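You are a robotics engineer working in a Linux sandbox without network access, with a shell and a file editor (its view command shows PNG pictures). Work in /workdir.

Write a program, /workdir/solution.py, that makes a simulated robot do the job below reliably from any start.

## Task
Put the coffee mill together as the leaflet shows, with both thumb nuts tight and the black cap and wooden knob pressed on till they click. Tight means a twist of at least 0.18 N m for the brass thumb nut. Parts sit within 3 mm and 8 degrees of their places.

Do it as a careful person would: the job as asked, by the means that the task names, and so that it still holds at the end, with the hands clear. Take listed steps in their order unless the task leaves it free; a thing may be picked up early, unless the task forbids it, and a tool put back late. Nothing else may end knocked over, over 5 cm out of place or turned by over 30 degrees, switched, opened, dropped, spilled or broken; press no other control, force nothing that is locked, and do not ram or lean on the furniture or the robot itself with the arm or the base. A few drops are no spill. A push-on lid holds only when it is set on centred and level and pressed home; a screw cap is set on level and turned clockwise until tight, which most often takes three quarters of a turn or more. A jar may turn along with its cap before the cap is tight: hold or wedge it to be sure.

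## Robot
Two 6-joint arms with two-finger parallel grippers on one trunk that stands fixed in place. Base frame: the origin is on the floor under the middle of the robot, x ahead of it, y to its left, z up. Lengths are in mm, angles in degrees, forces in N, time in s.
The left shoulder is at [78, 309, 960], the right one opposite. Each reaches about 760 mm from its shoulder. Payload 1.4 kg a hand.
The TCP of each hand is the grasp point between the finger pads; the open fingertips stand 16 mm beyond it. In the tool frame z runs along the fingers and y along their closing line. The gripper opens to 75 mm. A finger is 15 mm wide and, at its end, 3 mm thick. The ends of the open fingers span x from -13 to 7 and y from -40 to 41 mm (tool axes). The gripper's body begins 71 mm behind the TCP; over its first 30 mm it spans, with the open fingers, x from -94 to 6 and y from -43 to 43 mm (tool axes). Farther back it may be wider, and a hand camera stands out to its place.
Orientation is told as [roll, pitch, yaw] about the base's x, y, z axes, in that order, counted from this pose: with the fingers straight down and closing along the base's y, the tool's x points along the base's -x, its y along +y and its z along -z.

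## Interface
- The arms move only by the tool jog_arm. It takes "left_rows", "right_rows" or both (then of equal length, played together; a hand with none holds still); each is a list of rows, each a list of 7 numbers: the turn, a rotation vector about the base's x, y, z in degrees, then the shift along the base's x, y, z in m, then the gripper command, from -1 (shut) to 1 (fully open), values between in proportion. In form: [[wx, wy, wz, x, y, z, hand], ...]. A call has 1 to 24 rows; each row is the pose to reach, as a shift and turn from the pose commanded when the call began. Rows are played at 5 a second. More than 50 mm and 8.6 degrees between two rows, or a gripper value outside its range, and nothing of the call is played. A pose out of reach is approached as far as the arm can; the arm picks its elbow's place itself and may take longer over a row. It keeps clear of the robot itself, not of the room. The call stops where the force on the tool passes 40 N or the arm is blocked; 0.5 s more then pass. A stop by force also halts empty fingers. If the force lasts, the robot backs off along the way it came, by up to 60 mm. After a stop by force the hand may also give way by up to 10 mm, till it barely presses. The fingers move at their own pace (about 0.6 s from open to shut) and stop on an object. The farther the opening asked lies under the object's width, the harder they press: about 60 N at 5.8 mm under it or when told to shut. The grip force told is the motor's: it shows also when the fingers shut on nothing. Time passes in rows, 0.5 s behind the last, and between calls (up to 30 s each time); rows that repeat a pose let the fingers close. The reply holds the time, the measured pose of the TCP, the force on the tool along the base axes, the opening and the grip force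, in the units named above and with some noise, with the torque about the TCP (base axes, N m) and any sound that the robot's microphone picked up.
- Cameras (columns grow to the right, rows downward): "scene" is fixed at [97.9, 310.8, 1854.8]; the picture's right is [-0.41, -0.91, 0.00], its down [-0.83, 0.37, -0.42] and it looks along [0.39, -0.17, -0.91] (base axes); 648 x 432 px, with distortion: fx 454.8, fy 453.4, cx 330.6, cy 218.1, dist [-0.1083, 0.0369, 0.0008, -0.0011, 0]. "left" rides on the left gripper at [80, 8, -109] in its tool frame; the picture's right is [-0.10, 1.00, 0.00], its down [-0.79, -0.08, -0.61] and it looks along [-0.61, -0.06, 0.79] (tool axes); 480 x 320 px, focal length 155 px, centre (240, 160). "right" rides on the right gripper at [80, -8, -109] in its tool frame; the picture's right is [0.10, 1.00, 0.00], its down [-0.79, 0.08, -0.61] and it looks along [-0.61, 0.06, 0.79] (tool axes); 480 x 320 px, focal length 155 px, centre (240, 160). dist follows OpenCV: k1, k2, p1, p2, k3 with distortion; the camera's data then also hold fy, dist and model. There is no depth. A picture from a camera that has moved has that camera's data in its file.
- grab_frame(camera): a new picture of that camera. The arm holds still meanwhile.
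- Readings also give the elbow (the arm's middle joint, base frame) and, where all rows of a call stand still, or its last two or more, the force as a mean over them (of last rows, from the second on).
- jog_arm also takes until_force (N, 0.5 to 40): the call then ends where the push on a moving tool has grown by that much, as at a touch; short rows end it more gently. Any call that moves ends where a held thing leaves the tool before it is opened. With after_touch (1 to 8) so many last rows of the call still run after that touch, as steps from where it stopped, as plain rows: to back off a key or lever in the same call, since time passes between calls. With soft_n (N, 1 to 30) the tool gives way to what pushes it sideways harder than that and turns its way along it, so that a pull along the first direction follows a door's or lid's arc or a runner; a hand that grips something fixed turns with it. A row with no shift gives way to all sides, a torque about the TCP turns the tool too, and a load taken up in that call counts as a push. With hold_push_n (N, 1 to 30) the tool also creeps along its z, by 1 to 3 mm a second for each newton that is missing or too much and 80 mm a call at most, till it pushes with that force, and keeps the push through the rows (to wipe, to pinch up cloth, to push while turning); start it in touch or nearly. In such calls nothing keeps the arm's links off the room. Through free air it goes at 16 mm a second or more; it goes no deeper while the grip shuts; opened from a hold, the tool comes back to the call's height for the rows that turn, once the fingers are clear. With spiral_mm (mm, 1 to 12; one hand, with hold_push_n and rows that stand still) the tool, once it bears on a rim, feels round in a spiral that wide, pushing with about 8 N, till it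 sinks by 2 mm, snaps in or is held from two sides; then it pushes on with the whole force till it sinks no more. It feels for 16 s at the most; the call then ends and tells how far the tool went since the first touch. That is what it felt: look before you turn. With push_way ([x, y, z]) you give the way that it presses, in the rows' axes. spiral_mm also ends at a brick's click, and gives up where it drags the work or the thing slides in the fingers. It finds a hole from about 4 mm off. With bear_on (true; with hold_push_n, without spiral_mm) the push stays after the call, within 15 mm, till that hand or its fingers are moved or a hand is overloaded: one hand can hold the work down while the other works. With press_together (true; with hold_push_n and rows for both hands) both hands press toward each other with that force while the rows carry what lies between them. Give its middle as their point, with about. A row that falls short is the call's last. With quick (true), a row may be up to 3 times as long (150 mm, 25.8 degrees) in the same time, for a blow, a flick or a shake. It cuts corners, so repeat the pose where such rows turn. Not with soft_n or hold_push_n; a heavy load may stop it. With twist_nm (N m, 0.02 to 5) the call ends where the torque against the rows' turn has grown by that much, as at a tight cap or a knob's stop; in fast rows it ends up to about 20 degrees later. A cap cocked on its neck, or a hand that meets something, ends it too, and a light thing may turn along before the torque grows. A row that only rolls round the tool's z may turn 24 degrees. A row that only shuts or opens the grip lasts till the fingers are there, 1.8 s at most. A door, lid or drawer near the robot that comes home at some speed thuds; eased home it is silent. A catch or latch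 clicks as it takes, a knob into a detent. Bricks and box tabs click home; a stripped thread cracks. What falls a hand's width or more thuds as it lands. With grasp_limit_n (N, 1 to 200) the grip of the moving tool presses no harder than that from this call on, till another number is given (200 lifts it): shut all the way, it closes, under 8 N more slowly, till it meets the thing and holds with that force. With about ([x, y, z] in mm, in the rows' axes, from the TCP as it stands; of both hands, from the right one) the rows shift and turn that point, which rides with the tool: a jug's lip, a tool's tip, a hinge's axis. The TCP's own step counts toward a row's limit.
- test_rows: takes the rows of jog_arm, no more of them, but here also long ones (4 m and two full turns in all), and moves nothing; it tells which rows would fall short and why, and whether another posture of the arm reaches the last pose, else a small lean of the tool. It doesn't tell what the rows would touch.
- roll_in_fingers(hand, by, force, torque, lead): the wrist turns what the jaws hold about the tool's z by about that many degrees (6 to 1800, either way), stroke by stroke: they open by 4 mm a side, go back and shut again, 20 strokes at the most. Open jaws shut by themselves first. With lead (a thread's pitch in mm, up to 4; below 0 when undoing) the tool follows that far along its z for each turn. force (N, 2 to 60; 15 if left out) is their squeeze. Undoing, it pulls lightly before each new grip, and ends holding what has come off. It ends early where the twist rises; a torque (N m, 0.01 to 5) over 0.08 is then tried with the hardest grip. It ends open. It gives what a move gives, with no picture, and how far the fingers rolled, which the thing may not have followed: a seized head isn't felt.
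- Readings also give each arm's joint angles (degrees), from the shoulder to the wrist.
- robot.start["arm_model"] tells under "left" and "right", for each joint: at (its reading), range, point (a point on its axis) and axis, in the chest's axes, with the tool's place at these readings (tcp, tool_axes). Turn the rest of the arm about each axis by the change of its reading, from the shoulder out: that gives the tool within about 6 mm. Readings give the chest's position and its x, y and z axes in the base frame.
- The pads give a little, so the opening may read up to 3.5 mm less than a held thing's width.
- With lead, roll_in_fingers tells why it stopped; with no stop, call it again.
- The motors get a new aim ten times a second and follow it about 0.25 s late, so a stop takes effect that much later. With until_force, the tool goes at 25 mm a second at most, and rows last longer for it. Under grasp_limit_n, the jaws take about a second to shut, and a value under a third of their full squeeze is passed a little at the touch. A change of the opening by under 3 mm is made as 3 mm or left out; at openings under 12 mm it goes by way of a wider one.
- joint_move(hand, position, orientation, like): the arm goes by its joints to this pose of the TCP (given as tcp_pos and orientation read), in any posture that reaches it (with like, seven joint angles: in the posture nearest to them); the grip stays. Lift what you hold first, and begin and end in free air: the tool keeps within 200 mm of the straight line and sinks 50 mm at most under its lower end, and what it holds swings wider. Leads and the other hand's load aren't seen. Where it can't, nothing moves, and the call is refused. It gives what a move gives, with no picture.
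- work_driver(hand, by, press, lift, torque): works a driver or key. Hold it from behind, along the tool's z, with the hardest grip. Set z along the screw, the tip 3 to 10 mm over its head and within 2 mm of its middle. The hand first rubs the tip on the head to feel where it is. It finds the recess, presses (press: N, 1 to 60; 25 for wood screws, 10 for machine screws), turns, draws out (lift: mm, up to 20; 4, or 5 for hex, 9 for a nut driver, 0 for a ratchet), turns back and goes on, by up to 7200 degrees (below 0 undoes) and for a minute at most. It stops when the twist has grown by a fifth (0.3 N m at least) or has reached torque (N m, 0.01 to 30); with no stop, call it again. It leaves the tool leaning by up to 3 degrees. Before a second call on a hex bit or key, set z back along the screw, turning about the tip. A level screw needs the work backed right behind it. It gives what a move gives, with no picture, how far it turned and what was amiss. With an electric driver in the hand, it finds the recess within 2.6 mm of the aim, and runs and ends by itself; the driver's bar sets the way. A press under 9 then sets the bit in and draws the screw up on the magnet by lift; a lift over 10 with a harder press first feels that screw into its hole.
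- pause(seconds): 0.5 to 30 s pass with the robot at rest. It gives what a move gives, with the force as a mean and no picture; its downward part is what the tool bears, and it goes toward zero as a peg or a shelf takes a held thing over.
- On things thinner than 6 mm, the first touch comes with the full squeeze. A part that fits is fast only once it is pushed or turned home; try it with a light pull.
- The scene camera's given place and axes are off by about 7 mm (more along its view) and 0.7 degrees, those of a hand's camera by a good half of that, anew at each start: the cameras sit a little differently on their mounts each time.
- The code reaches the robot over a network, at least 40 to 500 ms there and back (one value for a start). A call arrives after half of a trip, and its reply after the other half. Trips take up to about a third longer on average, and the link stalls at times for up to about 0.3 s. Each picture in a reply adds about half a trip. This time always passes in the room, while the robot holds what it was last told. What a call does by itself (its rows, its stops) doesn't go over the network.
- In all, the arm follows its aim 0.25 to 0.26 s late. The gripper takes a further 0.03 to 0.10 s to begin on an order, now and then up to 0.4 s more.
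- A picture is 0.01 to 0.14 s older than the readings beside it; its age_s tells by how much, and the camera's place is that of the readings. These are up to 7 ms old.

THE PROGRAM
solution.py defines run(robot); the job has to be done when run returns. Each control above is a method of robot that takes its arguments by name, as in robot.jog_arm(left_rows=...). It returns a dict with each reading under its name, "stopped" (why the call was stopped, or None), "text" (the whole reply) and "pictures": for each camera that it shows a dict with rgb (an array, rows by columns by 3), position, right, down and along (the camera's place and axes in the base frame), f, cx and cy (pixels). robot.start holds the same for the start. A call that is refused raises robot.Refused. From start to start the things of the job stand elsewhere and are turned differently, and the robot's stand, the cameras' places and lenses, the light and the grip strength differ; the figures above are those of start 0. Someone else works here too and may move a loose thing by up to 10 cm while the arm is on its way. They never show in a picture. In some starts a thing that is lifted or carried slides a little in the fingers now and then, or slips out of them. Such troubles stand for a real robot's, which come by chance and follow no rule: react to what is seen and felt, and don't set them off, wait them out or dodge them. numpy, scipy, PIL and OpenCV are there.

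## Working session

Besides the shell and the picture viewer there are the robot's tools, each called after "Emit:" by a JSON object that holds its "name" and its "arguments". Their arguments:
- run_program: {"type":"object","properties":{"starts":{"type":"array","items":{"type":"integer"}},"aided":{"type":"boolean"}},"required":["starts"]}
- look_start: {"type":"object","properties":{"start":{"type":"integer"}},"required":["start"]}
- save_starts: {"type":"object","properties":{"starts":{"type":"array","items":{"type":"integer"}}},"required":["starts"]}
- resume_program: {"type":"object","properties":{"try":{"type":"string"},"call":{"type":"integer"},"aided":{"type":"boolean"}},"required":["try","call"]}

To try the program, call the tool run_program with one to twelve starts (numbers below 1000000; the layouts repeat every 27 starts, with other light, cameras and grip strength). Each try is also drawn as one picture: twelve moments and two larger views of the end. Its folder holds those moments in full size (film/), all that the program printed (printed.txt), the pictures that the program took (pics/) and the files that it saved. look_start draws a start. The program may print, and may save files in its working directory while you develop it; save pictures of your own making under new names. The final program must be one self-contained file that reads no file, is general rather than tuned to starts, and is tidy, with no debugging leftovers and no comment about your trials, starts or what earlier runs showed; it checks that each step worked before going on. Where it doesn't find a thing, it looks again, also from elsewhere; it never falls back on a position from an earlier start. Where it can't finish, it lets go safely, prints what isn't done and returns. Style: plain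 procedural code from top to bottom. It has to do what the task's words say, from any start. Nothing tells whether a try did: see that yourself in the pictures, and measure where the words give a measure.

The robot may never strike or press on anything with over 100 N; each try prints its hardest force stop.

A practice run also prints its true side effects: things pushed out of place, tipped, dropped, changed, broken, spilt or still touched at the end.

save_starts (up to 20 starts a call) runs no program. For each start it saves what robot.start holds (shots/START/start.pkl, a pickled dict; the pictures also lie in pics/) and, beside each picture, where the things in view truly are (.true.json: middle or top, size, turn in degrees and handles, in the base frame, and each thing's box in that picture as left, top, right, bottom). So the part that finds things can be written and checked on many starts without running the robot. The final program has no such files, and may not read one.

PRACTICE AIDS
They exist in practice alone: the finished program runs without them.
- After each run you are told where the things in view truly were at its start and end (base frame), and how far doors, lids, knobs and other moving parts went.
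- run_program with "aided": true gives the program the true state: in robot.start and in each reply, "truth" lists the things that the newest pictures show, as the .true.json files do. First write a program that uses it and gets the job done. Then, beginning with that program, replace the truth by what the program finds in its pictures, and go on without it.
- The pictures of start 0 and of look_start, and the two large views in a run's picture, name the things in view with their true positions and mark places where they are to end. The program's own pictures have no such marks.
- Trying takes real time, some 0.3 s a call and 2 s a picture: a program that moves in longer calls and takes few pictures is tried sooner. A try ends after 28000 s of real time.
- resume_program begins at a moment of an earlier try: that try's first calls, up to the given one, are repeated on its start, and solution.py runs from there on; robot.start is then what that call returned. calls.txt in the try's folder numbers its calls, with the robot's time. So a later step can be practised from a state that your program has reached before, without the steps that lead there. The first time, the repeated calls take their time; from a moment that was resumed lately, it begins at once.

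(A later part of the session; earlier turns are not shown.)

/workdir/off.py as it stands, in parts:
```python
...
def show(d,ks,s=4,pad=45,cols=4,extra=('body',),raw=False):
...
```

```bash
cd /workdir && cat src/d_vision.py && cat src/a_base.py
```

```text
# ---------------------------------------------------------------- pictures

# Corners of one finger in the tool frame: its outer edge, the far edge of its pad, and its root.
FINGER_OUTER = np.array([(7.5, 1.9, 14.4), (7.4, 7.2, -13.4), (8.2, 21.9, -50.4)])
FINGER_INNER = np.array([(-2, 0, 15.1), (-15.6, 0, 0.3), (-40.4, 0, -38.4)])
FINGER_ROOT = np.array([(7.5, 0, -65), (8.5, 26, -65), (-88, 0, -65), (-88, 16, -65)])
TONES = np.array([[0.3, 0.6, 0.1], [1.2, -1.2, 0], [0.4, 0.4, -0.8]], np.float32).T
EDGE_STEP = 0.08
SIZE_DOUBT = 0.7  # Rounded, mirroring edges make a part's size in a picture a poor guide to its distance.


def project(view, points):
    local = (points - view.T[:3, 3]) @ view.T[:3, :3]
    return view.f * local[..., :2] / np.maximum(local[..., 2:], 1e-3) + view.centre


def sample(image, pixels):
    flat = np.clip(pixels, -9, 9999).reshape(-1, 2).astype(np.float32)
    padded = np.vstack([flat, np.zeros((1000 - len(flat) % 1000, 2), np.float32)])
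    values = cv2.remap(image, padded.reshape(-1, 1000, 2), None, cv2.INTER_LINEAR, borderMode=cv2.BORDER_REPLICATE)
    return values.reshape(len(padded), -1)[:len(flat)].reshape(pixels.shape[:-1] + image.shape[2:])


def camera_mount(hand, cal):
    """The camera's pose in the tool frame; calibration turns it about the fingertips."""
    return pose(turn(cal[15:18])) @ world.arm[hand].mount


def mask_hands(view):
    """Mark the pixels that show either hand, and the picture's border."""
    mask = np.zeros(view.tone.shape[:2], np.uint8)
    for hand, arm in world.arm.items():
        own = hand == view.hand
        T = view.T @ inverse(camera_mount(hand, arm.cal)) if own else tool(hand)
        tip = np.vstack([FINGER_OUTER[:2], FINGER_INNER[:2], (7.5, 0, 15.5), (7.5, 0, -13.4)])
        shaft = np.vstack([FINGER_OUTER[1:], FINGER_INNER[1:], FINGER_ROOT[:2], tip[-1]])
        root = np.vstack([FINGER_OUTER[2], FINGER_INNER[2], FINGER_ROOT])
        hulls = [(h + [0, arm.width / 2, 0]) * [1, side, 1] for h in (tip, shaft, root) for side in (1, -1)]
        hulls += [grid((-94, 8), (-45, 45), (-63, -100)), grid((-74, -14), (-30, 30), (-100, -150))]
        for hull in hulls:
            corners = apply(T, hull)
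            if ((corners - view.T[:3, 3]) @ view.T[:3, 2]).min() > 5:
                rim = cv2.convexHull(project(view, corners).round().astype(np.int32))
                cv2.fillConvexPoly(mask, rim, 1)
                cv2.polylines(mask, [rim], True, 1, 4 if own else 7)
    mask[:2] = mask[-2:] = mask[:, :2] = mask[:, -2:] = 1
    view.mask = mask.astype(np.float32)


def place_camera(view):
    cal = world.arm[view.hand].cal
    view.T = view.expected = true_pose(view.hand, cal, view.q, view.slack) @ camera_mount(view.hand, cal)


def camera_pose(picture):
    R = np.c_[picture["right"], picture["down"], picture["along"]]
    return pose(Rotation.from_matrix(R).as_matrix(), picture["position"])


def look(hand):
    """A hand camera's picture as log brightness, redness and yellowness, with its gradients."""
    arm, picture = world.arm[hand], world.robot.grab_frame(camera=hand)["pictures"][hand]
    light = cv2.GaussianBlur(picture["rgb"].astype(np.float32), (0, 0), 0.5) + 25
    tone = np.log(light) @ TONES
    gx, gy = (cv2.Sobel(tone, cv2.CV_32F, dx, 1 - dx) / 5 for dx in (1, 0))
    view = Record(hand=hand, f=picture["f"], centre=np.array([picture["cx"], picture["cy"]]) - 0.5,
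                  light=light, tone=tone, slopes=np.dstack([(gx * gx).sum(2), (gx * gy).sum(2), (gy * gy).sum(2)]),
                  q=joints(hand, camera_pose(picture) @ inverse(arm.told_mount)), slack=arm.slack.copy(),
                  doubt=0.6, body=None)
    place_camera(view)
    mask_hands(view)
    return view


# ---------------------------------------------------------------- fitting outlines to pictures

def in_picture(view, edges):
    """Edge samples in base axes with their pixels, their normals there and their weights."""
    points = edges[:, :3]
    pixels = project(view, points)
    along = project(view, points + edges[:, 3:]) - pixels
    return Record(points=points, pixels=pixels, normals=unit(along)[:, ::-1] * [1, -1],
                  weights=np.minimum(np.linalg.norm(along, axis=1) / 3, 1))


def visible_edges(view, item, among=None, masked=True):
    """The item's edge samples that neither it, the other things nor the hands hide."""
    eye = view.T[:3, 3]
    edges = outline(item.shape, apply(inverse(item.T), eye))
    edges = np.c_[apply(item.T, edges[:, :3]), edges[:, 3:] @ item.T[:3, :3].T]
    edges = edges[(edges[:, :3] - eye) @ view.T[:3, 2] > 15]
    if masked:
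        edges = edges[sample(view.mask, project(view, edges[:, :3])) == 0]
    others = [t for t in (world.things.values() if among is None else among) if t.name != item.name]
    for other in [item] + others:
        edges = edges[~hidden_by(other, edges[:, :3], eye)]
    return in_picture(view, edges)


def best_views(views, item, count):
    return sorted(views, key=lambda view: -visible_edges(view, item).weights.sum())[:count]


def match(view, pixels, normals, reach):
    """Offset along each normal to the likeliest edge within reach, and how clear that edge is."""
    s = np.arange(-reach - 1.5, reach + 1.6, 0.5)
    across, along = pixels[:, None] + s[:, None] * normals[:, None], (normals[:, ::-1] * [1, -1])[:, None]
    profile = sum(sample(view.light, across + k * along) for k in (-1, 0, 1))
    slope = np.linalg.norm((profile[:, 3:] - profile[:, :-3]) @ TONES, axis=2)
    contrast = ((np.log(profile[:, 4:-1] / profile[:, 1:-4]) @ TONES) ** 2).sum(2)
    before, peak, after = slope[:, :-2], slope[:, 1:-1], slope[:, 2:]
    offset = s[1:-4] + 0.75 + np.clip(0.25 * (before - after) / np.minimum(before - 2 * peak + after, -1e-6), -1, 1)
    clear = np.where((peak >= before) & (peak > after), contrast / (contrast + EDGE_STEP ** 2), 0)
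    best = np.arange(len(pixels)), np.argmax(clear / (1 + (2 * offset / reach) ** 2), 1)
    return offset[best], clear[best]


def edge_terms(view, edges, points, pivot, reach):
    """Normal equations for a nudge of the points about pivot, and the weight of matched edges."""
    offset, clear = match(view, project(view, points), edges.normals, reach)
    local = (points - view.T[:3, 3]) @ view.T[:3, :3]
    depth = -(edges.normals * local[:, :2]).sum(1) / local[:, 2]
    G = (np.c_[edges.normals, depth] * view.f / local[:, 2:]) @ view.T[:3, :3].T
    J = np.c_[np.radians(np.cross(points - pivot, G)), G]
    weights = edges.weights * clear / (1 + (4 * offset / reach) ** 2)
    weighted = J.T * weights / (reach / 3) ** 2
    return weighted @ J, weighted @ offset, weights.sum()


def firmness(turn_spread, shift_spread):
    return np.diag(np.r_[np.ones(3) / turn_spread, np.ones(3) / shift_spread] ** 2)


def lever(origin, T):
    """The matrix that turns a nudge of origin into the nudge of T that goes with it."""
    matrix = np.eye(6)
    matrix[3:, :3] = np.radians(np.cross(np.eye(3), T[:3, 3] - origin[:3, 3])).T
    return matrix


def fit(views, item, prior, reaches=(4, 3, 3, 2, 2, 2), expected=None, among=None):
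    """Move the item till its edges lie on the pictures'; prior is its firmness at the expected pose.

    Sets item.score, the share of its edges that were found, and item.seen, their number.
    """
    expected = item.T if expected is None else expected
    doubts, offsets = np.zeros((len(views), 6, 6)), np.zeros((len(views), 6, 1))
    if item.kind not in ("body", "table", "leaflet"):  # Each view may show a part a little off its place.
        for doubt, view in zip(doubts, views):
            ray = (item.T[:3, 3] - view.T[:3, 3]) * SIZE_DOUBT / np.ptp(item.shape.edges[:, 1])
            doubt[3:, 3:] = np.outer(ray, ray) + view.doubt ** 2 * np.eye(3)
    for k, reach in enumerate(reaches):
        if k % 3 == 0:
            start, seen = item.T, [visible_edges(view, item, among) for view in views]
        H, b, found = map(np.array, zip(*[
            edge_terms(view, edges, apply(item.T @ inverse(start), edges.points) + offset, item.T[:3, 3], reach)
            for view, edges, offset in zip(views, seen, offsets[:, 3:, 0])]))
        trust = inverse(np.eye(6) + H @ doubts)
        H, b = trust @ H, trust @ (b[..., None] + H @ offsets)
        step = np.linalg.solve(H.sum(0) + prior, b.sum(0)[:, 0] - prior @ difference(item.T, expected))
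        item.T, offsets = nudged(item.T, step), doubts @ (b - H @ step[:, None])
    item.seen, item.firm = sum(edges.weights.sum() for edges in seen), H.sum(0)
    item.score = found.sum() / (item.seen + 3)
    return item.score


def edge_response(view, pixels, normals):
    xx, xy, yy = np.moveaxis(sample(view.slopes, pixels), -1, 0)
    across = xx * normals[:, 0] ** 2 + 2 * xy * normals[:, 0] * normals[:, 1] + yy * normals[:, 1] ** 2
    return np.maximum(3 * across - 2 * (xx + yy), 0) / (xx + yy + EDGE_STEP ** 2)


def sweep(views, item, moves, among=()):
    """How well the item's edges meet the pictures' after each of many moves."""
    found, total = np.zeros(len(moves)), np.full(len(moves), 5.0)
    for view in views:
        edges = visible_edges(view, item, among, masked=False)
        few = slice(None, None, len(edges.points) // 150 + 1)
        pixels = project(view, apply(moves, edges.points[few]))
        weights = (1 - sample(view.mask, pixels)) * edges.weights[few] * few.step
        found += (edge_response(view, pixels, edges.normals[few]) * weights).sum(1)
        total += 0.75 * weights.sum(1) + 0.25 * edges.weights.sum()
    return found / total


def search(views, item, prior, span, step, tries=3):
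    """Fit the item from the best few places within span (x, y, z) of where it is expected."""
    expected = item.T
    shifts = grid(*[step * np.arange(-int(s / step), int(s / step) + 1) for s in span])
    scores, results = sweep(views, item, shift(shifts)), []
    for k in range(tries + 1):
        best = shifts[np.argmax(scores)] * (k < tries)
        scores[np.linalg.norm(shifts - best, axis=1) < 2.5 * step] = -1
        item.T = shift(best) @ expected
        fit(views, item, prior, expected=expected)
        results.append(dict(vars(item)))
    vars(item).update(max(results, key=lambda r: r["score"]))
    return item.score


def best_fit(views, item, poses, shifts, prior):
    """A copy of the item, fitted from the best few of the poses, each at the best of the shifts."""
    guesses = [thing(item.name, item.kind, T) for T in poses]
    for guess in guesses:
        scores = sweep(views, guess, shift(shifts))
        guess.T, guess.score = shift(shifts[scores.argmax()]) @ guess.T, scores.max()
    return max(sorted(guesses, key=lambda g: -g.score)[:3], key=lambda g: fit(views, g, prior))


def anchor(view):
    """Correct a view's camera pose by the edges of the mill as far as it stands."""
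    seen = [vars(visible_edges(view, item)) for item in world.things.values() if item.state == "fitted"]
    edges = Record(**{key: np.concatenate([e[key] for e in seen]) for key in seen[0]})
    shifts = grid(*[np.arange(-6, 6.1)] * 2) @ view.T[:3, :2].T
    scores = edge_response(view, project(view, edges.points - shifts[:, None]), edges.normals) @ edges.weights
    view.T, prior = shift(shifts[np.argmax(scores - 0.2 * (shifts ** 2).sum(1))]) @ view.T, firmness(0.4, 2)
    for reach in (5, 4, 4, 3, 3, 2, 2, 2):
        H, b, found = edge_terms(view, edges, edges.points, view.T[:3, 3], reach)
        view.T = nudged(view.T, -np.linalg.solve(H + prior, b + prior @ difference(view.T, view.expected)))
    view.score, view.doubt = found / (edges.weights.sum() + 3), 0.15
    return view


"""Put the coffee mill together in the order of its leaflet.

The arms first calibrate themselves on the mill's fixed body and survey the table. Each part is then
found by fitting its outline to the hand cameras' pictures, lined up over its place under the eyes
of both hands, lowered, and checked. Lengths are in mm, angles in degrees, poses are 4x4 matrices.
"""
from contextlib import suppress
from itertools import product
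from types import SimpleNamespace as Record

import cv2
import numpy as np
from scipy.optimize import least_squares
from scipy.spatial.transform import Rotation

HANDS = ("left", "right")
OTHER = {"left": "right", "right": "left"}
TABLE = 740.0
UP = np.array([0.0, 0.0, 1.0])
FINGERS_DOWN = np.diag([-1.0, 1.0, -1.0])

world = Record()
chance = np.random.default_rng(0)


class Trouble(Exception):
    """A step did not work out."""


# ---------------------------------------------------------------- geometry

def unit(v):
    return v / (np.linalg.norm(v, axis=-1, keepdims=True) + 1e-12)


def wrap(angle, period=360.0):
    return (angle + period / 2) % period - period / 2


def heading(v):
    return np.degrees(np.arctan2(v[..., 1], v[..., 0]))


def turn(vector):
    return Rotation.from_rotvec(vector, degrees=True).as_matrix()


def turn_vector(R):
    return Rotation.from_matrix(R).as_rotvec(degrees=True)


def about(axis, angle):
    """Rotation matrices about the x (0), y (1) or z (2) axis."""
    a = np.radians(angle)
    i, j = (axis + 1) % 3, (axis + 2) % 3
    R = np.zeros(np.shape(a) + (3, 3))
    R[..., axis, axis] = 1
    R[..., i, i] = R[..., j, j] = np.cos(a)
    R[..., j, i], R[..., i, j] = np.sin(a), -np.sin(a)
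    return R


def pose(R, p=(0, 0, 0)):
    T = np.zeros(np.broadcast_shapes(np.shape(R)[:-2], np.shape(p)[:-1]) + (4, 4))
    T[..., :3, :3], T[..., :3, 3], T[..., 3, 3] = R, p, 1
    return T


def shift(p):
    return pose(np.eye(3), p)


def raised(T, height):
    return shift(np.multiply.outer(height, UP)) @ T


def inverse(T):
    return np.linalg.inv(T)


def apply(T, points):
    """Points (n, 3) under poses (..., 4, 4) give (..., n, 3); one point gives (..., 3)."""
    points = np.asarray(points, float)
    if points.ndim == 1:
        return T[..., :3, :3] @ points + T[..., :3, 3]
    return points @ np.swapaxes(T[..., :3, :3], -1, -2) + T[..., None, :3, 3]


def nudged(T, step):
    """T turned about its own origin by step[:3] and shifted by step[3:], in base axes."""
    return pose(turn(step[..., :3]) @ T[:3, :3], T[:3, 3] + step[..., 3:])


def difference(T, origin):
    turned = turn_vector(T[..., :3, :3] @ np.swapaxes(origin[..., :3, :3], -1, -2))
    return np.concatenate([turned, T[..., :3, 3] - origin[..., :3, 3]], -1)


def lean(T):
    return np.degrees(np.arccos(np.clip(T[..., 2, 2], -1, 1)))


def pointing(azimuth, tilt):
    """Tool axes with a level closing line, the fingers tilted from straight down toward azimuth."""
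    return about(2, azimuth) @ about(1, -np.asarray(tilt)) @ FINGERS_DOWN


def grid(*axes):
    return np.array(list(product(*axes)), float)


# ---------------------------------------------------------------- arm model

SHOULDER = {"left": np.array([60.0, 300.0, 960.0]), "right": np.array([60.0, -300.0, 960.0])}
LINKS = np.array([264.0, 252.24, 74.0])
SHOULDER_OUT, FOREARM_BEND = 20.0, 13.76
WRIST = np.array([-44.0, 0.0, -166.3])
JOINT_LOW = np.array([-100, -60, 18, -86, -80, -114])
JOINT_HIGH = np.array([100, 110, 168, 86, 80, 114])
JOINT_SIGNS = {"left": [-1, 1, 1, 1, 1, 1], "right": [1, 1, 1, 1, -1, -1]}
SAG = np.array([0, 0.042, 0.07, 0.3, 0.6, 0])
BACKLASH = np.array([0.14, 0.06, 0.02, 0.03, 0.1, 0.045])

# What calibration finds: joint zeros, turn and shift of the shoulder, shift of the tool, turn of the camera.
CAL_MEAN = np.array([-0.15, 0.37, -0.41, 0, 0, 0, 0, -0.5, 0, 0, 0, 0, -1.7, 0, -0.7, 0, 0.1, 0])
CAL_SPREAD = np.array([0.45, 0.35, 0.4, 2.5, 2.5, 2.8, 0.25, 0.3, 0.1, 2, 2, 1, 0.4, 0.4, 0.7, 0.3, 0.3, 0.3])


def link_angles(q):
    return np.radians(np.cumsum(q[..., 1:4], -1) - [0, FOREARM_BEND, 0])


def link_ends(hand, q):
    """Elbow, wrist pitch joint and wrist centre."""
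    a, swing = link_angles(q), np.radians(q[..., :1])
    out, up = SHOULDER_OUT + np.cumsum(LINKS * np.sin(a), -1), np.cumsum(LINKS * np.cos(a), -1)
    return SHOULDER[hand] + np.stack([out * np.cos(swing), out * np.sin(swing), up], -1)


def forward(hand, q):
    """Tool pose for the joints swing, shoulder, elbow, wrist pitch, wrist side and roll."""
    R = about(2, q[..., 0]) @ about(1, q[..., 1:4].sum(-1) - 180) @ about(0, q[..., 4])
    R = R @ about(2, q[..., 5]) @ FINGERS_DOWN
    return pose(R, link_ends(hand, q)[..., 2, :] - R @ WRIST)


def jacobian(hand, q, point=(0, 0, 0)):
    """Turn and shift of a point of the tool per degree of each joint."""
    return 100 * difference(forward(hand, q + 0.01 * np.eye(6)) @ shift(point), forward(hand, q) @ shift(point)).T


def joints(hand, T):
    """Joint angles for tool poses; out of reach the elbow comes out straight."""
    w = apply(T, WRIST) - SHOULDER[hand]
    swing = heading(w)
    R = about(2, -swing) @ T[..., :3, :3] @ FINGERS_DOWN
    pitch = np.arctan2(R[..., 0, 2], R[..., 2, 2])
    side, roll = -np.arcsin(np.clip(R[..., 1, 2], -1, 1)), np.arctan2(R[..., 1, 0], R[..., 1, 1])
    upper, fore, wrist = LINKS
    out = np.hypot(w[..., 0], w[..., 1]) - SHOULDER_OUT + wrist * np.sin(pitch)
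    up = w[..., 2] + wrist * np.cos(pitch)
    bend = np.arccos(np.clip((out ** 2 + up ** 2 - upper ** 2 - fore ** 2) / (2 * upper * fore), -1, 1))
    shoulder = np.arctan2(out, up) - np.arctan2(fore * np.sin(bend), upper + fore * np.cos(bend))
    elbow = bend + np.radians(FOREARM_BEND)
    return np.stack([swing, *np.degrees([shoulder, elbow, pitch + np.pi - shoulder - elbow, side, roll])], -1)


def joint_loads(q):
    """The torques (N m) that the arm's own weight puts on its joints."""
    a, side = link_angles(q), np.radians(q[..., 4])
    wrist = 0.6 * np.sin(a[..., 2]) * (1 + np.cos(side))
    elbow = wrist + 5.5 * np.sin(a[..., 1])
    shoulder = elbow + 9 * np.sin(a[..., 0])
    return np.stack([0 * side, shoulder, elbow, wrist, 0.6 * np.sin(side) * np.cos(a[..., 2]), 0 * side], -1)


def joint_error(cal, q, slack):
    """How far the links lie from the motors' readings."""
    return cal[:6] - BACKLASH * slack + SAG * joint_loads(q)


def shoulder_error(hand, cal):
    return pose(turn(cal[6:9]), cal[9:12] + SHOULDER[hand]) @ shift(-SHOULDER[hand])


def true_pose(hand, cal, q, slack):
    return shoulder_error(hand, cal) @ forward(hand, q + joint_error(cal, q, slack)) @ shift(cal[12:15])


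def motor_angles(hand, T, slack=0.0):
    """The readings at which the tool truly stands at T."""
    cal = world.arm[hand].cal
    q = joints(hand, inverse(shoulder_error(hand, cal)) @ T @ shift(-cal[12:15]))
    return q - joint_error(cal, q - cal[:6], slack)


def joint_room(hand, T):
    """Degrees left to the nearest joint limit; negative where T is out of reach."""
    q = motor_angles(hand, T)
    return np.minimum(q - JOINT_LOW, JOINT_HIGH - q).min(-1)


def tool(hand):
    arm = world.arm[hand]
    return true_pose(hand, arm.cal, arm.q, arm.slack)


def read_pose(reply, hand):
    R = Rotation.from_euler("xyz", reply[hand + "_orientation"], degrees=True).as_matrix()
    return pose(R @ FINGERS_DOWN, reply[hand + "_tcp_pos"])


def read_joints(reply, hand):
    """Joint angles from the pose and the angles read together, which evens out their rounding."""
    T = read_pose(reply, hand)
    q = joints(hand, T)
    told = (np.delete(reply[hand + "_joint angles"], 2) - [0, 0, 0, 0, 90, 0]) * JOINT_SIGNS[hand]
    J = jacobian(hand, q)
    return q + np.linalg.solve(J.T @ J + np.eye(6), told - q)
```

```bash
cd /workdir && cat src/g_plan.py && cat off.py g.sh s.sh mk.sh fin.sh src/dev.py src/ex3.py src/ex4.py; ls
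```

```text
# ---------------------------------------------------------------- choosing grasps

AZIMUTHS, TILTS = np.arange(0, 360, 10), (-30, -15, 0, 10, 20, 28, 35, 42, 48, 55, 65)
FROM_ABOVE, FROM_BELOW, ALL_ROUND = range(-90, 91, 5), range(95, 270, 5), range(0, 360, 5)
ROUGH = 0.1  # The worth of a grip that serves only to move a part on the table or to set it upright.
TIPPING = (15, -15, 103, -103)  # Leans from which a part that is let go tips toward upright.


def grip(width, pad, azimuths=AZIMUTHS, tilts=TILTS, bank=0, worth=1.0):
    """Rows of the width gripped, the pads' place (ahead, to the side, up), the fingers' direction and the worth."""
    return np.array([(width, *pad, azimuth, tilt, bank, worth) for azimuth, tilt in product(azimuths, tilts)])


def rough(width, pad, tilts=TILTS, azimuths=AZIMUTHS):
    return grip(width, pad, azimuths, tilts, worth=ROUGH)


GRIPS = {
    "drawer": [grip(54.8, (-26, 0, 30), [0]), grip(54.8, (10, 0, 30), [180]),
               grip(10.4, (0, 41.4, 42), [90]), grip(10.4, (0, -41.4, 42), [270]),
               rough(54.8, (0, 0, 20), ALL_ROUND, [0, 180]),
               rough(3.3, (0, -37.8, 42), FROM_ABOVE[6:-6], [90]), rough(3.3, (0, 37.8, 42), FROM_ABOVE[6:-6], [270])]
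    + [rough(3.2, (ahead, side, 40), TILTS, [0, 180]) for ahead, side in product((-20, 0, 20), (25.8, -25.8))],
    "ring": [grip(49.8, (0, 0, 18)), rough(49.8, (0, 0, 14), FROM_ABOVE), rough(49.8, (0, 0, 3), FROM_BELOW)],
    "spindle": [grip(11.4, (0, 0, 62)), grip(9.6, (0, 0, 102)),
                rough(11.4, (-3, 0, 45), range(40, 121, 5)), rough(11.4, (3, 0, 45), range(-120, -39, 5))],
    "hopper": [grip(27.0, (0, 0, 37), AZIMUTHS[np.abs(wrap(AZIMUTHS, 180)) <= 30], TILTS[2:-2])]
    + [grip(3.2, (0, side, 46), AZIMUTHS[np.abs(wrap(AZIMUTHS, 180)) <= 60], worth=0.11) for side in (38.3, -38.3)]
    + [rough(3.2, (0, side, 48), FROM_ABOVE, [90, 270]) for side in (38.3, -38.3)],
    "nut": [grip(29.4, (0, 0, 16)), rough(29.4, (0, 0, 14), FROM_ABOVE), rough(29.4, (0, 0, 3.5), FROM_BELOW)],
    "bush": [grip(26.4, (0, 0, 19)), rough(26.4, (0, 0, 16), FROM_ABOVE), rough(17.8, (0, 0, -1.5), FROM_BELOW[8:-8])],
    "lid": [grip(29.6, (0, 0, 23)), rough(70, (0, 0, -6), FROM_BELOW[6:-6])],
    "dial": [grip(23.8, (0, 0, 21)), rough(47.4, (0, 0, 9), FROM_ABOVE), rough(47.4, (0, 0, 1), FROM_BELOW)],
    "crank": [grip(23.0, (0, 0, 18.5), AZIMUTHS[3::6]), rough(23.0, (0, 0, 17), FROM_ABOVE[6:-6], [90, 270])]
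    + [rough(15.6, (ahead, 0, 11), TILTS, [0 if ahead > 0 else 180]) for ahead in (-60, -35, 35, 60)]
    + [grip(5, (ahead, -3, 2.5), [0 if ahead > 0 else 180], TILTS, 90, ROUGH) for ahead in (-45, 45)],
    "cap": [grip(25.6, (0, 0, 15.5)), rough(25.6, (0, 0, 13), FROM_ABOVE), rough(25.6, (0, 0, 4), FROM_BELOW)],
    "knob": [grip(27.8, (0, 0, 22), tilts=range(-120, 121, 10)),
             grip(27.8, (0, 0, 20), tilts=range(130, 231, 10), worth=0.5),
             grip(39.1, (0, 0, 19.5), ALL_ROUND, [0], 90, ROUGH)],
}
WEIGHTS = {"drawer": 0.7, "ring": 1.1, "spindle": 1.05, "hopper": 2.3, "nut": 0.6, "bush": 0.25, "lid": 0.6,
           "dial": 1.4, "crank": 1.2, "cap": 0.15, "knob": 0.2}


def grasps(kind):
    """Tool poses in the part's frame; grasps of one family are alike but for the part's symmetry."""
    rows = np.vstack(GRIPS[kind])
    width, pad, (azimuth, tilt, bank, worth) = rows[:, 0], rows[:, 1:4], rows[:, 4:].T
    family = np.unique(np.c_[pad, azimuth % SYMMETRY.get(kind, 10), tilt], axis=0, return_inverse=True)[1].ravel()
    T = pose(about(2, azimuth)) @ pose(about(0, bank) @ pointing(0, tilt), pad) @ shift(-PAD)
    return Record(T=T, width=width, family=family, worth=worth)


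def opening_for(width):
    return min(width + 16, 75)


def ease(hand, paths, opening, ignore=()):
    """How well the arm can pass along each of the paths (n, k, 4, 4): up to 1, and below 0 where it cannot."""
    merit = np.minimum(1, (joint_room(hand, paths).min(1) - 2) / 14)
    for T in np.moveaxis(paths, 1, 0):
        able = merit > 0
        if able.any():
            gap = clearance(hand, T[able], opening, ignore=ignore, other_arm=False)
            merit[able] = np.minimum(merit[able], (gap - 6) / 8)
    return merit * np.maximum(1 - np.abs(joints(hand, paths[:, 0])[:, 3:] - [40, 0, 0]).sum(1) / 400, 0.1)


def grasp_ease(part, options, poses, ignore=()):
    """Ease of each grasp for each hand, with the part at each of the poses in turn."""
    merit, paths = np.full((2, len(options.T)), -1.0), poses @ options.T[:, None]
    for (k, hand), width in product(enumerate(HANDS), set(options.width)):
        chosen = (np.abs(paths[:, 0, 2, 1]) < 0.16) & (options.width == width)
        if part.kind in ("spindle", "crank"):
            centres, radii = balls(hand, options.T, width)
            away = np.linalg.norm(centres - options.T[:, None, :3, 3], axis=2) > 55
            chosen &= ~(away & (distance_to(thing("", part.kind, np.eye(4)), centres) < radii + 1))[:, :-5].any(1)
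        merit[k, chosen] = ease(hand, paths[chosen], opening_for(width), [part.name, *ignore])
    return merit


def lifting(T):
    return raised(T, np.array([0, 25, 55]))


def easiest_pick(part, without=()):
    """The ease of the easiest grasp of a part, were some other parts not there, and the balls round that hand."""
    options = grasps(part.kind)
    merit = grasp_ease(part, options, lifting(part.T), [item.name for item in without])
    k, best = np.unravel_index(merit.argmax(), merit.shape)
    centres, radii = balls(HANDS[k], lifting(part.T) @ options.T[best], opening_for(options.width[best]))
    return Record(ease=merit.max(), centres=centres, radii=radii)


def in_the_way(part):
    """The loose parts that keep the hands from a part."""
    free = easiest_pick(part, loose_parts())
    if easiest_pick(part).ease >= min(free.ease, 0.3):
        return []
    return [item for item in loose_parts() if (distance_to(item, free.centres) - free.radii).min() < 10]


def shut_in_later(part):
    """Whether a part will be hard to get at once those before it are on the mill."""
    now, earlier = world.things, list(STEPS)[:list(STEPS).index(part.name)]
    world.things = {**now, **{name: thing(name, now[name].kind, seat_of(name), "fitted") for name in earlier}}
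    later, world.things = easiest_pick(part, loose_parts()), now
    return later.ease < 0.3


def free_spots(part, count, leans):
    """Poses on the front of the table, away from everything, at which a part can be put down."""
    poses = np.array([resting_poses(part.kind, [angle])[0] for angle in leans])
    places = chance.uniform([-225, -520, 0], [-40, 520, 0], (2000, 3))
    spots = world.table.T @ pose(about(2, chance.choice(AZIMUTHS, 2000)), places) @ chance.choice(poses, 2000)
    points = apply(spots, part.shape.edges[::8, :3])
    others = [t for t in world.things.values() if t is not part] + list(world.room.values())
    others += [world.drawer_lane] * (world.things["drawer"].state != "fitted" and part.name != "drawer")
    gap = np.min([distance_to(item, points).min(1) for item in others], 0)
    edge = apply(inverse(world.table.T), points)[..., 0].min(1) + 245 - 50 * upset(part.kind, spots)
    gap = np.minimum(gap, 2 * edge)
    return spots[np.argsort(-np.minimum(gap, 30), kind="stable")[:np.clip((gap > 18).sum(), 5, count)]]


def plan(part, poses, aside=False):
    """The first move of the easiest way to bring a part to the poses, by way of the table if need be or if aside.

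    Gives the hand, the grasp's width, the tool's pose in the part's frame, the part's next pose and whether
    that is the first of the poses.
    """
    options = grasps(part.kind)
    members = options.family == np.arange(options.family.max() + 1)[:, None]

    def node(path, worth=options.worth):
        merit = np.where(members, grasp_ease(part, options, path)[:, None] * worth, -1)
        return Record(T=path[0], merit=merit.max(2).ravel(), grasp=merit.argmax(2).ravel(), worth=1.0)

    def best_next(here, nodes):
        worth = np.array([np.clip(np.minimum(here.merit, n.merit), 0, 1) * n.worth for n in nodes])
        worth *= [1 + (here.merit + n.merit) / 1e3 for n in nodes]
        k, choice = np.unravel_index(worth.argmax(), worth.shape)
        return worth.max(), nodes[k], choice

    start, goal, spots = node(lifting(part.T)), node(poses, options.worth * (options.worth > ROUGH)), []
    if aside or part.state == "loose" and best_next(start, [goal])[0] < min(start.merit.max(), goal.merit.max(), 0.6) / 2:
        leans = LEANS[part.kind] + TIPPING if upset(part.kind, part.T) else LEANS[part.kind][:1]
        spots = [node(lifting(T)) for T in free_spots(part, 30 + 20 * len(leans), leans)]
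        for spot in spots:
            spot.worth = 0.3 * best_next(spot, [goal])[0] + 1e-9
        for spot in 2 * spots:
            spot.worth = max(spot.worth, 0.3 * best_next(spot, spots)[0])
    worth, end, choice = best_next(start, [goal] * (not aside) + spots)
    if worth <= 0 or goal.merit.max() <= 0 and not aside:
        raise Trouble(f"the {part.name} or its place cannot be reached")
    grasp = options.T[start.grasp[choice]]
    return Record(hand=HANDS[choice // len(members)], width=options.width[start.grasp[choice]], grasp=grasp,
                  info="%.2g %.2f %.2f w %d lean %.0f>%.0f" % (worth, start.merit.max(), goal.merit.max(), options.width[start.grasp[choice]], lean(part.T), lean(end.T)),  #D
                  goal=end.T @ options.T[end.grasp[choice]] @ inverse(grasp), direct=end is goal)


# offline helpers: exec the library, replay logged pictures
import glob,pickle,sys,time
for f in sorted(glob.glob('/workdir/src/[a-k]_*.py')): exec(compile(open(f).read(),f,'exec'))
exec(compile(open('/workdir/src/dev.py').read(),'/workdir/src/dev.py','exec'))
from mont import mont,zoom
class Fake:
    class Refused(Exception): pass
    n=0;truth=None
    def grab_frame(s,camera): return {'pictures':{camera:s.pic}}
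world.robot=Fake()
def load(d):
    d=sorted(glob.glob(f'/workdir/runs/{d}'))[-1];L=pickle.load(open(d+'/log.pkl','rb'))
    fs=sorted([f for f in glob.glob(d+'/pics/*.png')],key=lambda f:int(f.split('/')[-1].split('_')[0]))[-len(L):]
    for e,f in zip(L,fs): e['file']=f;assert e['hand'] in f.split('/')[-1],(f,e['hand'])
    return L
def replay(e,keep=False):
    if keep:
        for h in HANDS:
            for k in('q','slack','width','opening'): setattr(world.arm[h],k,getattr(e['w']['arm'][h],k))
    else: restore(e['w'])
    if 'rgb' not in e['pic']: e['pic']['rgb']=cv2.imread(e['file'])[:,:,::-1].copy()
    world.robot.pic=e['pic'];v=_look(e['hand']);v.rgb=e['pic']['rgb'];return v
def draw(v,items,s=3,box=None,col=(0,255,0),among=None,around=None,pad=25):
    m=cv2.resize((255*(v.rgb[:,:,::-1]/255.)**0.7).astype(np.uint8),None,fx=s,fy=s,interpolation=cv2.INTER_CUBIC)
    for k,it in enumerate(items):
        for p in visible_edges(v,it,among).pixels:
            cv2.circle(m,tuple(int(x) for x in((p+0.5)*s-0.5).round()),0 if s<4 else 1,[col,(255,0,255),(255,255,0),(0,0,255)][k%4],-1)
    if around is not None:
        c=project(v,np.asarray(around,float));c=np.clip(c,pad,np.array(v.rgb.shape[1::-1])-pad).astype(int);box=(c[0]-pad,c[1]-pad,c[0]+pad,c[1]+pad)
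    if box: m=m[box[1]*s:box[3]*s,box[0]*s:box[2]*s]
    return np.ascontiguousarray(m)

from dims import NAMES
def truth_pose(t):
    n=NAMES[t['name']];R=about(2,float(t['yaw']));c=np.array([*t['centre'][:2],t['foot_top_z'][0]])
    if n=='crank': c=c-R@[45,0,0]
    if n=='drawer': R=R@about(2,90.);c=c+R@[12.8,0,0]
    if n=='knob' and t['tilt']>45: R=R@about(1,-90.);c=c+[0,0,14]-R@[0,0,20]
    return pose(R,c)
def survey_of(d):
    L=load(d);w,V0,tr=pickle.load(open(f'v/s_{d}.pkl','rb'));restore(w);V=[replay(e,True) for e in L[:len(V0)]]
    for v,v0 in zip(V,V0): v.body=v0.body
    return V,[thing(NAMES[t['name']]+str(k),NAMES[t['name']],truth_pose(t)) for k,t in enumerate(tr) if t['name'] in NAMES]
def show(d,ks,s=4,pad=45,cols=4,extra=('body',),raw=False):
    L=load(d) if isinstance(d,str) else d;ims=[]
    for k in ks:
        e=L[k];v=replay(e);v.T=e.get('T',v.T)
        it=e.get('items') or [t for t in world.things.values() if t.state=='held']
        c=apply(it[0].T,it[0].shape.middle*[1,1,.3]) if it else tool(e['hand'])[:3,3]
        for t in it: world.things[t.name]=t
        m=draw(v,[] if raw else it+[t for t in world.things.values() if t.name in extra or t.state=='fitted'],s,around=c,pad=pad)[::-1,::-1].copy()
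        cv2.putText(m,f"{k} n{e['n']} {e['by'][-1]}",(3,14),0,.5,(0,255,255));ims.append(m)
    mont(ims,cols,'/workdir/v/a.png',rot=False)

P=builtins.print
def why(hand,end):
    arm,start=world.arm[hand],tool(hand);opening=max(arm.opening,arm.width);ends=np.array([start,end])
    at=clearance(hand,ends,opening,arm.load);P('ends',at,joint_room(hand,ends),joints(hand,ends))
    for inward,height in product((0,50,110),(0,900,980,1060)):
        vias=[]
        for T in ends:
            out=(T[:3,3]-SHOULDER[hand])*[1,1,0];back=np.clip(np.linalg.norm(out)-280,0,inward)
            vias.append(shift(max(height-T[2,3],0)*UP-back*unit(out))@T)
        path=np.concatenate([straight(start,vias[0]),swing(hand,*vias),straight(vias[1],end)])
        fe=np.linalg.norm(path[:,None,:3,3]-ends[:,:3,3],axis=2);need=np.minimum((at-2+0.12*fe).min(1),22)
        c=clearance(hand,path,opening,arm.load);k=np.argmin(c-need);ce,r=balls(hand,path[k],opening,arm.load)
        g={n:(distance_to(t,ce)-r) for n,t in {**world.things,**world.room}.items() if getattr(t,'state','')!='held'};g['table']=ce[:,2]-TABLE-r
        n=min(g,key=lambda n:g[n].min());jr=joint_room(hand,path)
        P(inward,height,'room %.0f at %d'%(jr.min(),jr.argmin()),'k',k,len(path),'c %.0f need %.0f'%(c[k],need[k]),n,'%.0f'%g[n].min(),g[n].argmin(),len(r))

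import os
def layout(k):
    for f in sorted(glob.glob(f'/workdir/runs/*_start{k}/w_survey.pkl'))[::-1]+sorted(glob.glob(f'/workdir/v/s_*_start{k}.pkl'))[::-1]:
        w=pickle.load(open(f,'rb'))
        restore(w if isinstance(w,dict) else w[0]);world.heard=''
        world.drawer_lane=block(world.things['body'].T,-165,-50,-42,42,0,60)
        world.table.T=world.things['body'].T@shift([4,5,0]);world.room['wall']=block(world.table.T,146,300,-900,900,0,700)
        if not isinstance(w,dict) and len(world.things)<5:
            for t in w[2]:
                if t['name'] in NAMES and NAMES[t['name']]!='body':
                    n=kind=NAMES[t['name']]
                    if n=='nut': n='left nut' if 'left nut' not in world.things else 'right nut'
                    world.things[n]=thing(n,kind,truth_pose(t))
        return f
def topmap(hl=(),s=0.8):
    im=np.full((int(520*s),int(1300*s),3),255,np.uint8);px=lambda p:(int((650-p[1])*s),int((800-p[0])*s))
    for t in [world.table]+list(world.things.values()):
        c=(0,0,255) if t.name in hl else (0,0,0)
        for p in apply(t.T,t.shape.edges[:,:3]): cv2.circle(im,px(p),0,c,-1)
        cv2.putText(im,t.name,px(t.T[:3,3]+[0,-15,0]),0,.35,(255,0,0) if c[2]==0 else c)
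    for h in HANDS:
        for r in (500,600): cv2.circle(im,px(SHOULDER[h]),int(r*s),(200,200,200))
    return im
def surveyed(d):
    L=load(d);w=pickle.load(open(f'/workdir/runs/{d}/w_survey.pkl','rb'));restore(w)
    V=[replay(e,True) for e in L if e['n']<=w['call']];tr={}
    for e in L[:len(V)]:
        for t in e['truth'] or []: tr[t['name'],round(t['centre'][0]),round(t['centre'][1])]=t
    return V,list(tr.values())
#!/bin/bash
grep -v "${3:-recheck\|settled}" /workdir/runs/$1/out.txt | sed 's/  */ /g;s/ arm \[.*//;s/\[ /[/g;s/\.0,/,/g' | cut -c1-${W:-140} | sed -n "$2"; echo
#!/bin/bash
for d in /workdir/runs/$1*; do echo "== $(basename $d): $(grep MARK $d/out.txt | tail -1) $(grep ^END $d/out.txt)"; grep "^Trouble: \|Error\|KEY.*heard" $d/out.txt | sed 's/  */ /g' | cut -c1-${2:-120} | uniq -c | sed 's/  */ /'; done
#!/bin/bash
cd /workdir; cat src/[a-k]_*.py src/dev.py src/$1.py > solution.py; python chk.py solution.py
#!/bin/bash
cd /workdir; cat src/[a-k]_*.py src/z_run.py | grep -v '#D$' | sed 's/if TIGHTEN: tighten/tighten/' > solution.py; python chk.py solution.py
import pickle, time, traceback, copy
np.set_printoptions(precision=2,suppress=True,linewidth=200)
LOG=[];PULSES=[]
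class Spy:
    def __init__(s,r): s.r=r;s.start=r.start;s.Refused=r.Refused;s.n=0;s.truth=r.start.get('truth');s.pic=None;s.keys={'t','text','stopped','pictures','truth','taken','stops so far'}
    def __getattr__(s,k):
        def f(**kw):
            s.n+=1;o=getattr(s.r,k)(**kw)
            if k=='grab_frame': s.truth=o.get('truth');s.pic=o['pictures'][kw['camera']]
            for key in o:
                if key not in s.keys and 'joints allow' not in key and not key.startswith(('left_','right_','chest')): print('   KEY',s.n,key,o[key])
            return o
        return f
def snapshot():
    w={k:v for k,v in vars(world).items() if k not in('robot','reply','views')}
    memo={id(s):n for n,s in SHAPES.items()}
    for b in w['room'].values(): memo[id(b)]=b
    return copy.deepcopy(w,memo)
def restore(w):
    vars(world).update(copy.deepcopy(w))
    for a in world.arm.values():
        if not hasattr(a,'drag'): a.drag,a.drag_doubt,a.pulse=DRAG_MEAN,np.diag(DRAG_SPREAD**2),np.zeros((2,6))
    if 'body' in world.things: world.things['body'].state='fitted'
    if isinstance(world.room,list): world.room=dict(zip(('chest','wall'),world.room))
    for t in list(world.things.values())+([world.table] if hasattr(world,'table') else []): t.shape=SHAPES[t.kind];vars(t).setdefault('entered',False);vars(t).setdefault('score',0.)
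    world.room['chest']=block(np.eye(4),-100,160,-450,450,825,893);world.room.setdefault('shoulders',block(np.eye(4),-200,105,-360,360,900,1020))
_look=look
def look(hand):
    w=snapshot();v=_look(hand)
    LOG.append(dict(hand=hand,pic={k:v for k,v in world.robot.pic.items() if k!='rgb'},w=w,truth=world.robot.truth,n=world.robot.n,by=[f.name for f in traceback.extract_stack()[-4:-1]]));v.i=len(LOG)-1
    return v
def savelog(): pickle.dump(FORCES,open('forces.pkl','wb'));pickle.dump(PULSES,open('pulses.pkl','wb'));pickle.dump(LOG,open('log.pkl','wb'))
def resume(robot,w):
    restore(w);world.robot=Spy(robot);world.heard=''
    world.drawer_lane=block(world.things['body'].T,-165,-50,-42,42,0,60)
    take_readings(robot.start if 'left_tcp_pos' in robot.start else world.robot.pause(seconds=0.5))
def mark(tag):
    w=snapshot();w['call']=world.robot.n+getattr(world,'call',0);pickle.dump(w,open(f'w_{tag}.pkl','wb'));print('MARK',tag,w['call'])
def begin(robot,f):
    w=pickle.load(open('/workdir/'+f,'rb'));resume(robot,w);world.call=w.get('call',60)
    if 'call' not in w:
        hold_still()
def said(h): r=world.reply;print('  ',r[h+'_wrist_force'],r[h+'_wrist_torque'],r['stopped'],[l for l in r['text'].split('\n') if not l.startswith(('left_','right_','chest','t:'))])
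FORCES=[]
_play=play
def play(hand,commands,**o):
    try: _play(hand,commands,**o)
    finally:
        r=world.reply;a=world.arm[hand]
        FORCES.append((hand,world.robot.n,a.command,a.q,r[hand+'_wrist_force'],r[hand+'_wrist_torque'],r.get(hand+'_mean force')))
def true(name):
    return [(t['centre'],t['yaw'],t['tilt'],t['foot_top_z'][0]-740) for t in world.robot.truth or [] if {'ring':'ring burr','spindle':'burr spindle','hopper':'bean hopper','crank':'mill crank'}.get(name,name.split()[-1]) in t['name']]

cv2.setNumThreads(1)
import builtins
_out=open('out.txt','w') if __name__!='off' and __name__!='__main__' else None
def print(*a):
    builtins.print(*a,file=_out,flush=True)
TIGHTEN=True
def run(robot):
    start_up(Spy(robot));t0=time.time()
    try:
        survey();mark('survey')
        print(' '.join('%s %.2f'%(n[:7],t.evidence) for n,t in world.things.items() if t.state=='loose'))
        assemble()
        for h in HANDS: park(h)
    except Exception: print(traceback.format_exc()[-700:])
    finally:
        savelog();print('END',round(time.time()-t0),round(time.process_time()))
def probe(h,a,b,n):
    B=world.things['body'].T
    follow(h,straight(tool(h),B@a),3)
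    for k in range(1,n+1):
        g=B@nudged(a,difference(b,a)*k/n);follow(h,[g],2)
        d=difference(tool(h),g);ce,r=balls(h,tool(h),world.arm[h].width);gb=distance_to(world.things['body'],ce)-r;gw=distance_to(world.room['wall'],ce)-r
        print(apply(inverse(B),tool(h)[:3,3]).round(1),d.round(1),'body %.1f %d wall %.1f %d'%(gb.min(),gb.argmin(),gw.min(),gw.argmin()),world.reply[h+'_wrist_force'])
        if np.linalg.norm(d[3:])>9 or np.linalg.norm(d[:3])>3: break
    look(OTHER[h])
    follow(h,straight(tool(h),B@a),3)
def run(robot):
    begin(robot,'runs/039_start15/w_survey.pkl');h='left'
    try:
        B=world.things['body'].T;world.arm[h].opening=10
        travel('right',pose(pointing(60,50),apply(B,[0,-190,170])))
        travel(h,B@pose(pointing(0,60),[100,0,160]))
        probe(h,pose(pointing(0,60),[120,0,160]),pose(pointing(0,60),[220,0,160]),25)
        for t in (30,40): print(t);probe(h,pose(pointing(0,t),[85,0,65]),pose(pointing(0,t),[85,0,17]),16)
        probe(h,pose(pointing(0,15),[72,0,50]),pose(pointing(0,15),[140,0,50]),20)
    except Exception: print(traceback.format_exc()[-700:])
    finally:
        savelog()
ba.py
chk.py
dims.py
e1.py
e10.py
e11.py
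e12.py
e13.py
e14.py
e2.py
e3.py
e4.py
e5.py
e6.py
e7.py
e8.py
e9.py
fin.sh
g.sh
gaps.py
kinsim.py
lay.py
mk.sh
mont.py
o.sh
off.py
pics
runs
s.sh
shots
solution.py
src
src_039
src_043
src_044
src_048
start0
sub.py
t1.py
t2.py
t3.py
t4.py
t5.py
t6.py
t7.py
t8.py
t9.py
tum.sh
v
```

```bash
cd /workdir && grep -n "MARK spindl" runs/050_start116/out.txt; sed -n '/MARK spindl/,/TROUBLE/p' runs/050_start116/out.txt | sed 's/  */ /g;s/\[ /[/g' | cut -c1-220 | head -90
```

```text
559:MARK spindl 1013
MARK spindl 1013
 plan hopper right True 0.73 0.98 0.74 w 27 lean 0>0 [-0. 27. 135. -26. -21. -20.]
 recheck 0.62 308 [-0.07 -0.25 -0.4 0.66]
 recheck 0.61 332 [0.05 -0.38 0.77 -0.07]
 recheck 0.62 304 [-0.19 0.02 0.19 -0.23]
 settled [0.92 0.09 0.62 -1.06 -0.17 1.26]
 width 26.5 54.0
 in hand 0.59 0.59 305 [0.33 -0.08 -0.03 -0.72 -0.52 -0.12] arm [-0.06 -0.04 -0.08] [0]
 watch [-32.89 56.84 27.31 273.18 44.94 6.35]
 in hand 0.41 0.41 509 [0.04 -0.08 0.21 0.04 -0.17 -0.96] arm [1.55 1.72 -1.89] [0.23 0.5 ]
 lower 1041 [-0.21 1.21 0.05 -3.55 2.12 4.82] 2.38
 aim 1041 [0.49 -1.76 -0.05 3.48 -2.16 -6.32] 1.4
 in hand 0.50 0.50 511 [0.1 -1.47 0.08 -0.31 -0.02 -0.46] arm [-2.51 -1.63 -3.26] [0.28 0.5 ]
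 aim 1044 [-0.47 -1.23 0.07 8.53 5.69 5.28] 2.8
 in hand 0.48 0.48 522 [0.07 0.03 -0.07 -0.26 -0. 1.2 ] arm [-2.4 0.79 -1.68] [0.23 0.5 ]
 aim 1047 [-0.06 -0.4 -0.24 2.68 -1.74 1.31] 0.9
 in hand 0.45 0.45 523 [0.06 0.1 -0.07 -0.3 0.12 1.39] arm [-3.63 0.76 -0.59] [0.27 0.49]
 enter 1050 [-0.62 1.33 0.25 -7.27 -0.17 -8.74] [([594.0, 2.0, 946.0], -97.0, 2, 181.0)]
 in hand 0.44 0.44 529 [0.07 0.07 -0.04 -0.17 0.03 1.02] arm [-2.31 1.42 -2.23] [0.29 0.48]
 aim 1053 [0.96 -2.21 -0.21 7.37 0. 14.32] 3.2
 in hand 0.46 0.46 522 [0.2 -0.18 -0.11 -0.28 -0.1 0.95] arm [-2.13 -0.53 -1.03] [0.23 0.5 ]
 aim 1056 [-0.17 0.64 0.27 -1.33 1.51 -6.05] 1.3
 in hand 0.39 0.39 524 [-0.03 -0.23 0.03 0.17 -0.16 -1.82] arm [-3.39 1.77 -3.11] [0.28 0.51]
 aim 1059 [0.31 -1.13 0.21 5.71 0.98 6.08] 1.9
 in hand 0.47 0.47 524 [-0.29 0.18 0.15 0.06 0.22 0.07] arm [-3.98 1.55 -1.8 ] [0.24 0.5 ]
 aim 1062 [0.3 -1.34 -0.21 5.21 1.28 2.41] 1.7
 in hand 0.41 0.41 520 [0.26 0.3 -0.1 0.15 -0.02 0.88] arm [-5.11 1.47 -1.52] [0.24 0.5 ]
 aim 1065 [0.79 -1.34 -0.09 6.15 1.2 4.34] 2.0
 in hand 0.37 0.37 530 [0.08 -0.07 -0.01 -0.04 -0.14 -0.16] arm [1.52 1.34 -1.17] [0.25 0.49]
 aim 1068 [0.51 0.3 0.39 -5.48 -0.07 1.6 ] 1.8
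 in hand 0.47 0.47 526 [-0.12 -0.38 0.08 -0.39 0.07 0.33] arm [-3.61 1.72 -1.71] [0.28 0.48]
 aim 1071 [0.03 -1.37 -0.37 8.38 0.46 7.2 ] 2.8
 in hand 0.43 0.43 524 [0.05 -0.01 -0.12 -0.01 0.04 0.42] arm [-5.33 1.1 -1.13] [0.23 0.5 ]
 in hand 0.45 0.45 531 [0.01 -0.21 0.06 -0.5 0.08 1.34] arm [-3.93 1.25 -0.97] [0.25 0.48]
 enter 1077 [-0.16 1.77 0.34 -5.17 1.17 -10.08] [([594.0, 0.0, 945.0], -96.0, 2, 181.0)]
 lower 1077 [-0.16 1.77 0.34 -5.17 1.17 70.42] 2.27
 in hand 0.34 0.41 536 [0.04 -0.29 -0.08 0.68 0.01 -1.91] arm [-4.2 1.13 0.86] [0.29 0.49]
 lower 1080 [0.08 0.6 -0.31 -5.5 -2.51 59.1 ] 2.23
 in hand 0.39 0.39 545 [-0.09 -0.37 0.2 -0.08 -0.14 -1.57] arm [-1.82 -2.25 -4.01] [0.31 0.48]
 lower 1083 [-0.37 0.71 0.01 1.29 -4.4 50.02] 2.23
 in hand 0.42 0.42 541 [-0.03 0.15 0.13 0.26 -0.06 -1.11] arm [-1.7 -1.62 -4.43] [0.34 0.47]
 lower 1086 [0.44 -0.46 -0.62 2.29 -2.66 50.88] 2.20
 sink 1087 0 [0.93 2.48 3.91] [0.19 -0.21 -0.25]
 sink 1088 1 [-1.51 -1.42 3.48] [0.6 0.13 0.15]
 sink 1089 2 [7.65 7.86 3.01] [-1.42 -1.72 -1.02]
 in hand 0.43 0.43 539 [-0.08 -0.39 -0.03 0.27 0.01 -1.07] arm [-2.19 -2.13 -3.99] [0.38 0.48]
 lower 1091 [-0.66 -2.02 -0.83 6.66 -8.75 49.89] 2.20
 sink 1092 0 [1.64 1.92 6.35] [0.58 -0.44 -0.38]
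 sink 1093 1 [-0.96 -0.28 6. ] [0.45 0.08 0.09]
 sink 1094 2 [6.26 1.8 5.95] [-0.03 -1.49 -0.27]
 sink 1095 3 [-14.55 -8.94 -3.72] [1.67 3.4 1.1 ]
 in hand 0.32 0.38 582 [1.47 -4.93 -0.12 -1.91 -0.4 1.73] arm [-3.71 -4.17 -4.21] [0.45 0.48]
 lower 1097 [4.95 -0.63 -0.21 -13.94 8.72 40.95] 2.20
 in hand 0.28 0.35 566 [-0.43 1.04 0.53 -0.7 0.25 2.41] arm [1.19 0.37 1.43] [0.25 0.5 ]
 lower 1100 [1.85 0.04 0.53 -0.3 8.16 45.9 ] 2.18
 sink 1101 0 [-1.61 -3.86 5.36] [0.95 -0.27 0.82]
 sink 1102 1 [7.97 -1.1 4.89] [0.15 -1.9 -0.5 ]
 in hand 0.37 0.37 569 [0.08 -0.32 0.07 -0.22 0.1 0.71] arm [0.7 0.18 -0.52] [0.25 0.49]
 lower 1104 [0.22 -2.1 -0.7 7.77 1.31 43.44] 2.18
 in hand 0.36 0.36 564 [0.01 0.1 -0.03 -0.1 0.08 0.63] arm [0.9 -1.52 -0.47] [0.24 0.49]
 lower 1107 [0.69 -0.56 0.53 0.71 2.76 42.99] 2.16
 sink 1108 0 [1.44 -3.29 5.12] [0.85 -0.62 0.3 ]
 sink 1109 1 [0.62 -0.37 5.27] [0.2 -0.47 0.05]
 sink 1110 2 [0.46 -0.52 5.07] [0.26 -0.36 -0.05]
 sink 1111 3 [3.69 -3.46 3.83] [0.81 -1.04 0.54]
 in hand 0.38 0.38 570 [0.13 -0.84 0.27 -0.44 -0.03 0.52] arm [2.32 -0.14 1.42] [0.27 0.49]
Trouble: the hopper sticks
 TROUBLE at 1113 ['install', 'set_on', 'lower'] [[([600.0, 5.0, 917.0], -96.0, 3, 148.0)]]
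```

```bash
cd /workdir && cat > t1.py <<'E'
from off import *
show('050_start116',[297,298,301,302,307,308],s=3,pad=100,cols=3)
E
python t1.py
```

```text
(no output)
```

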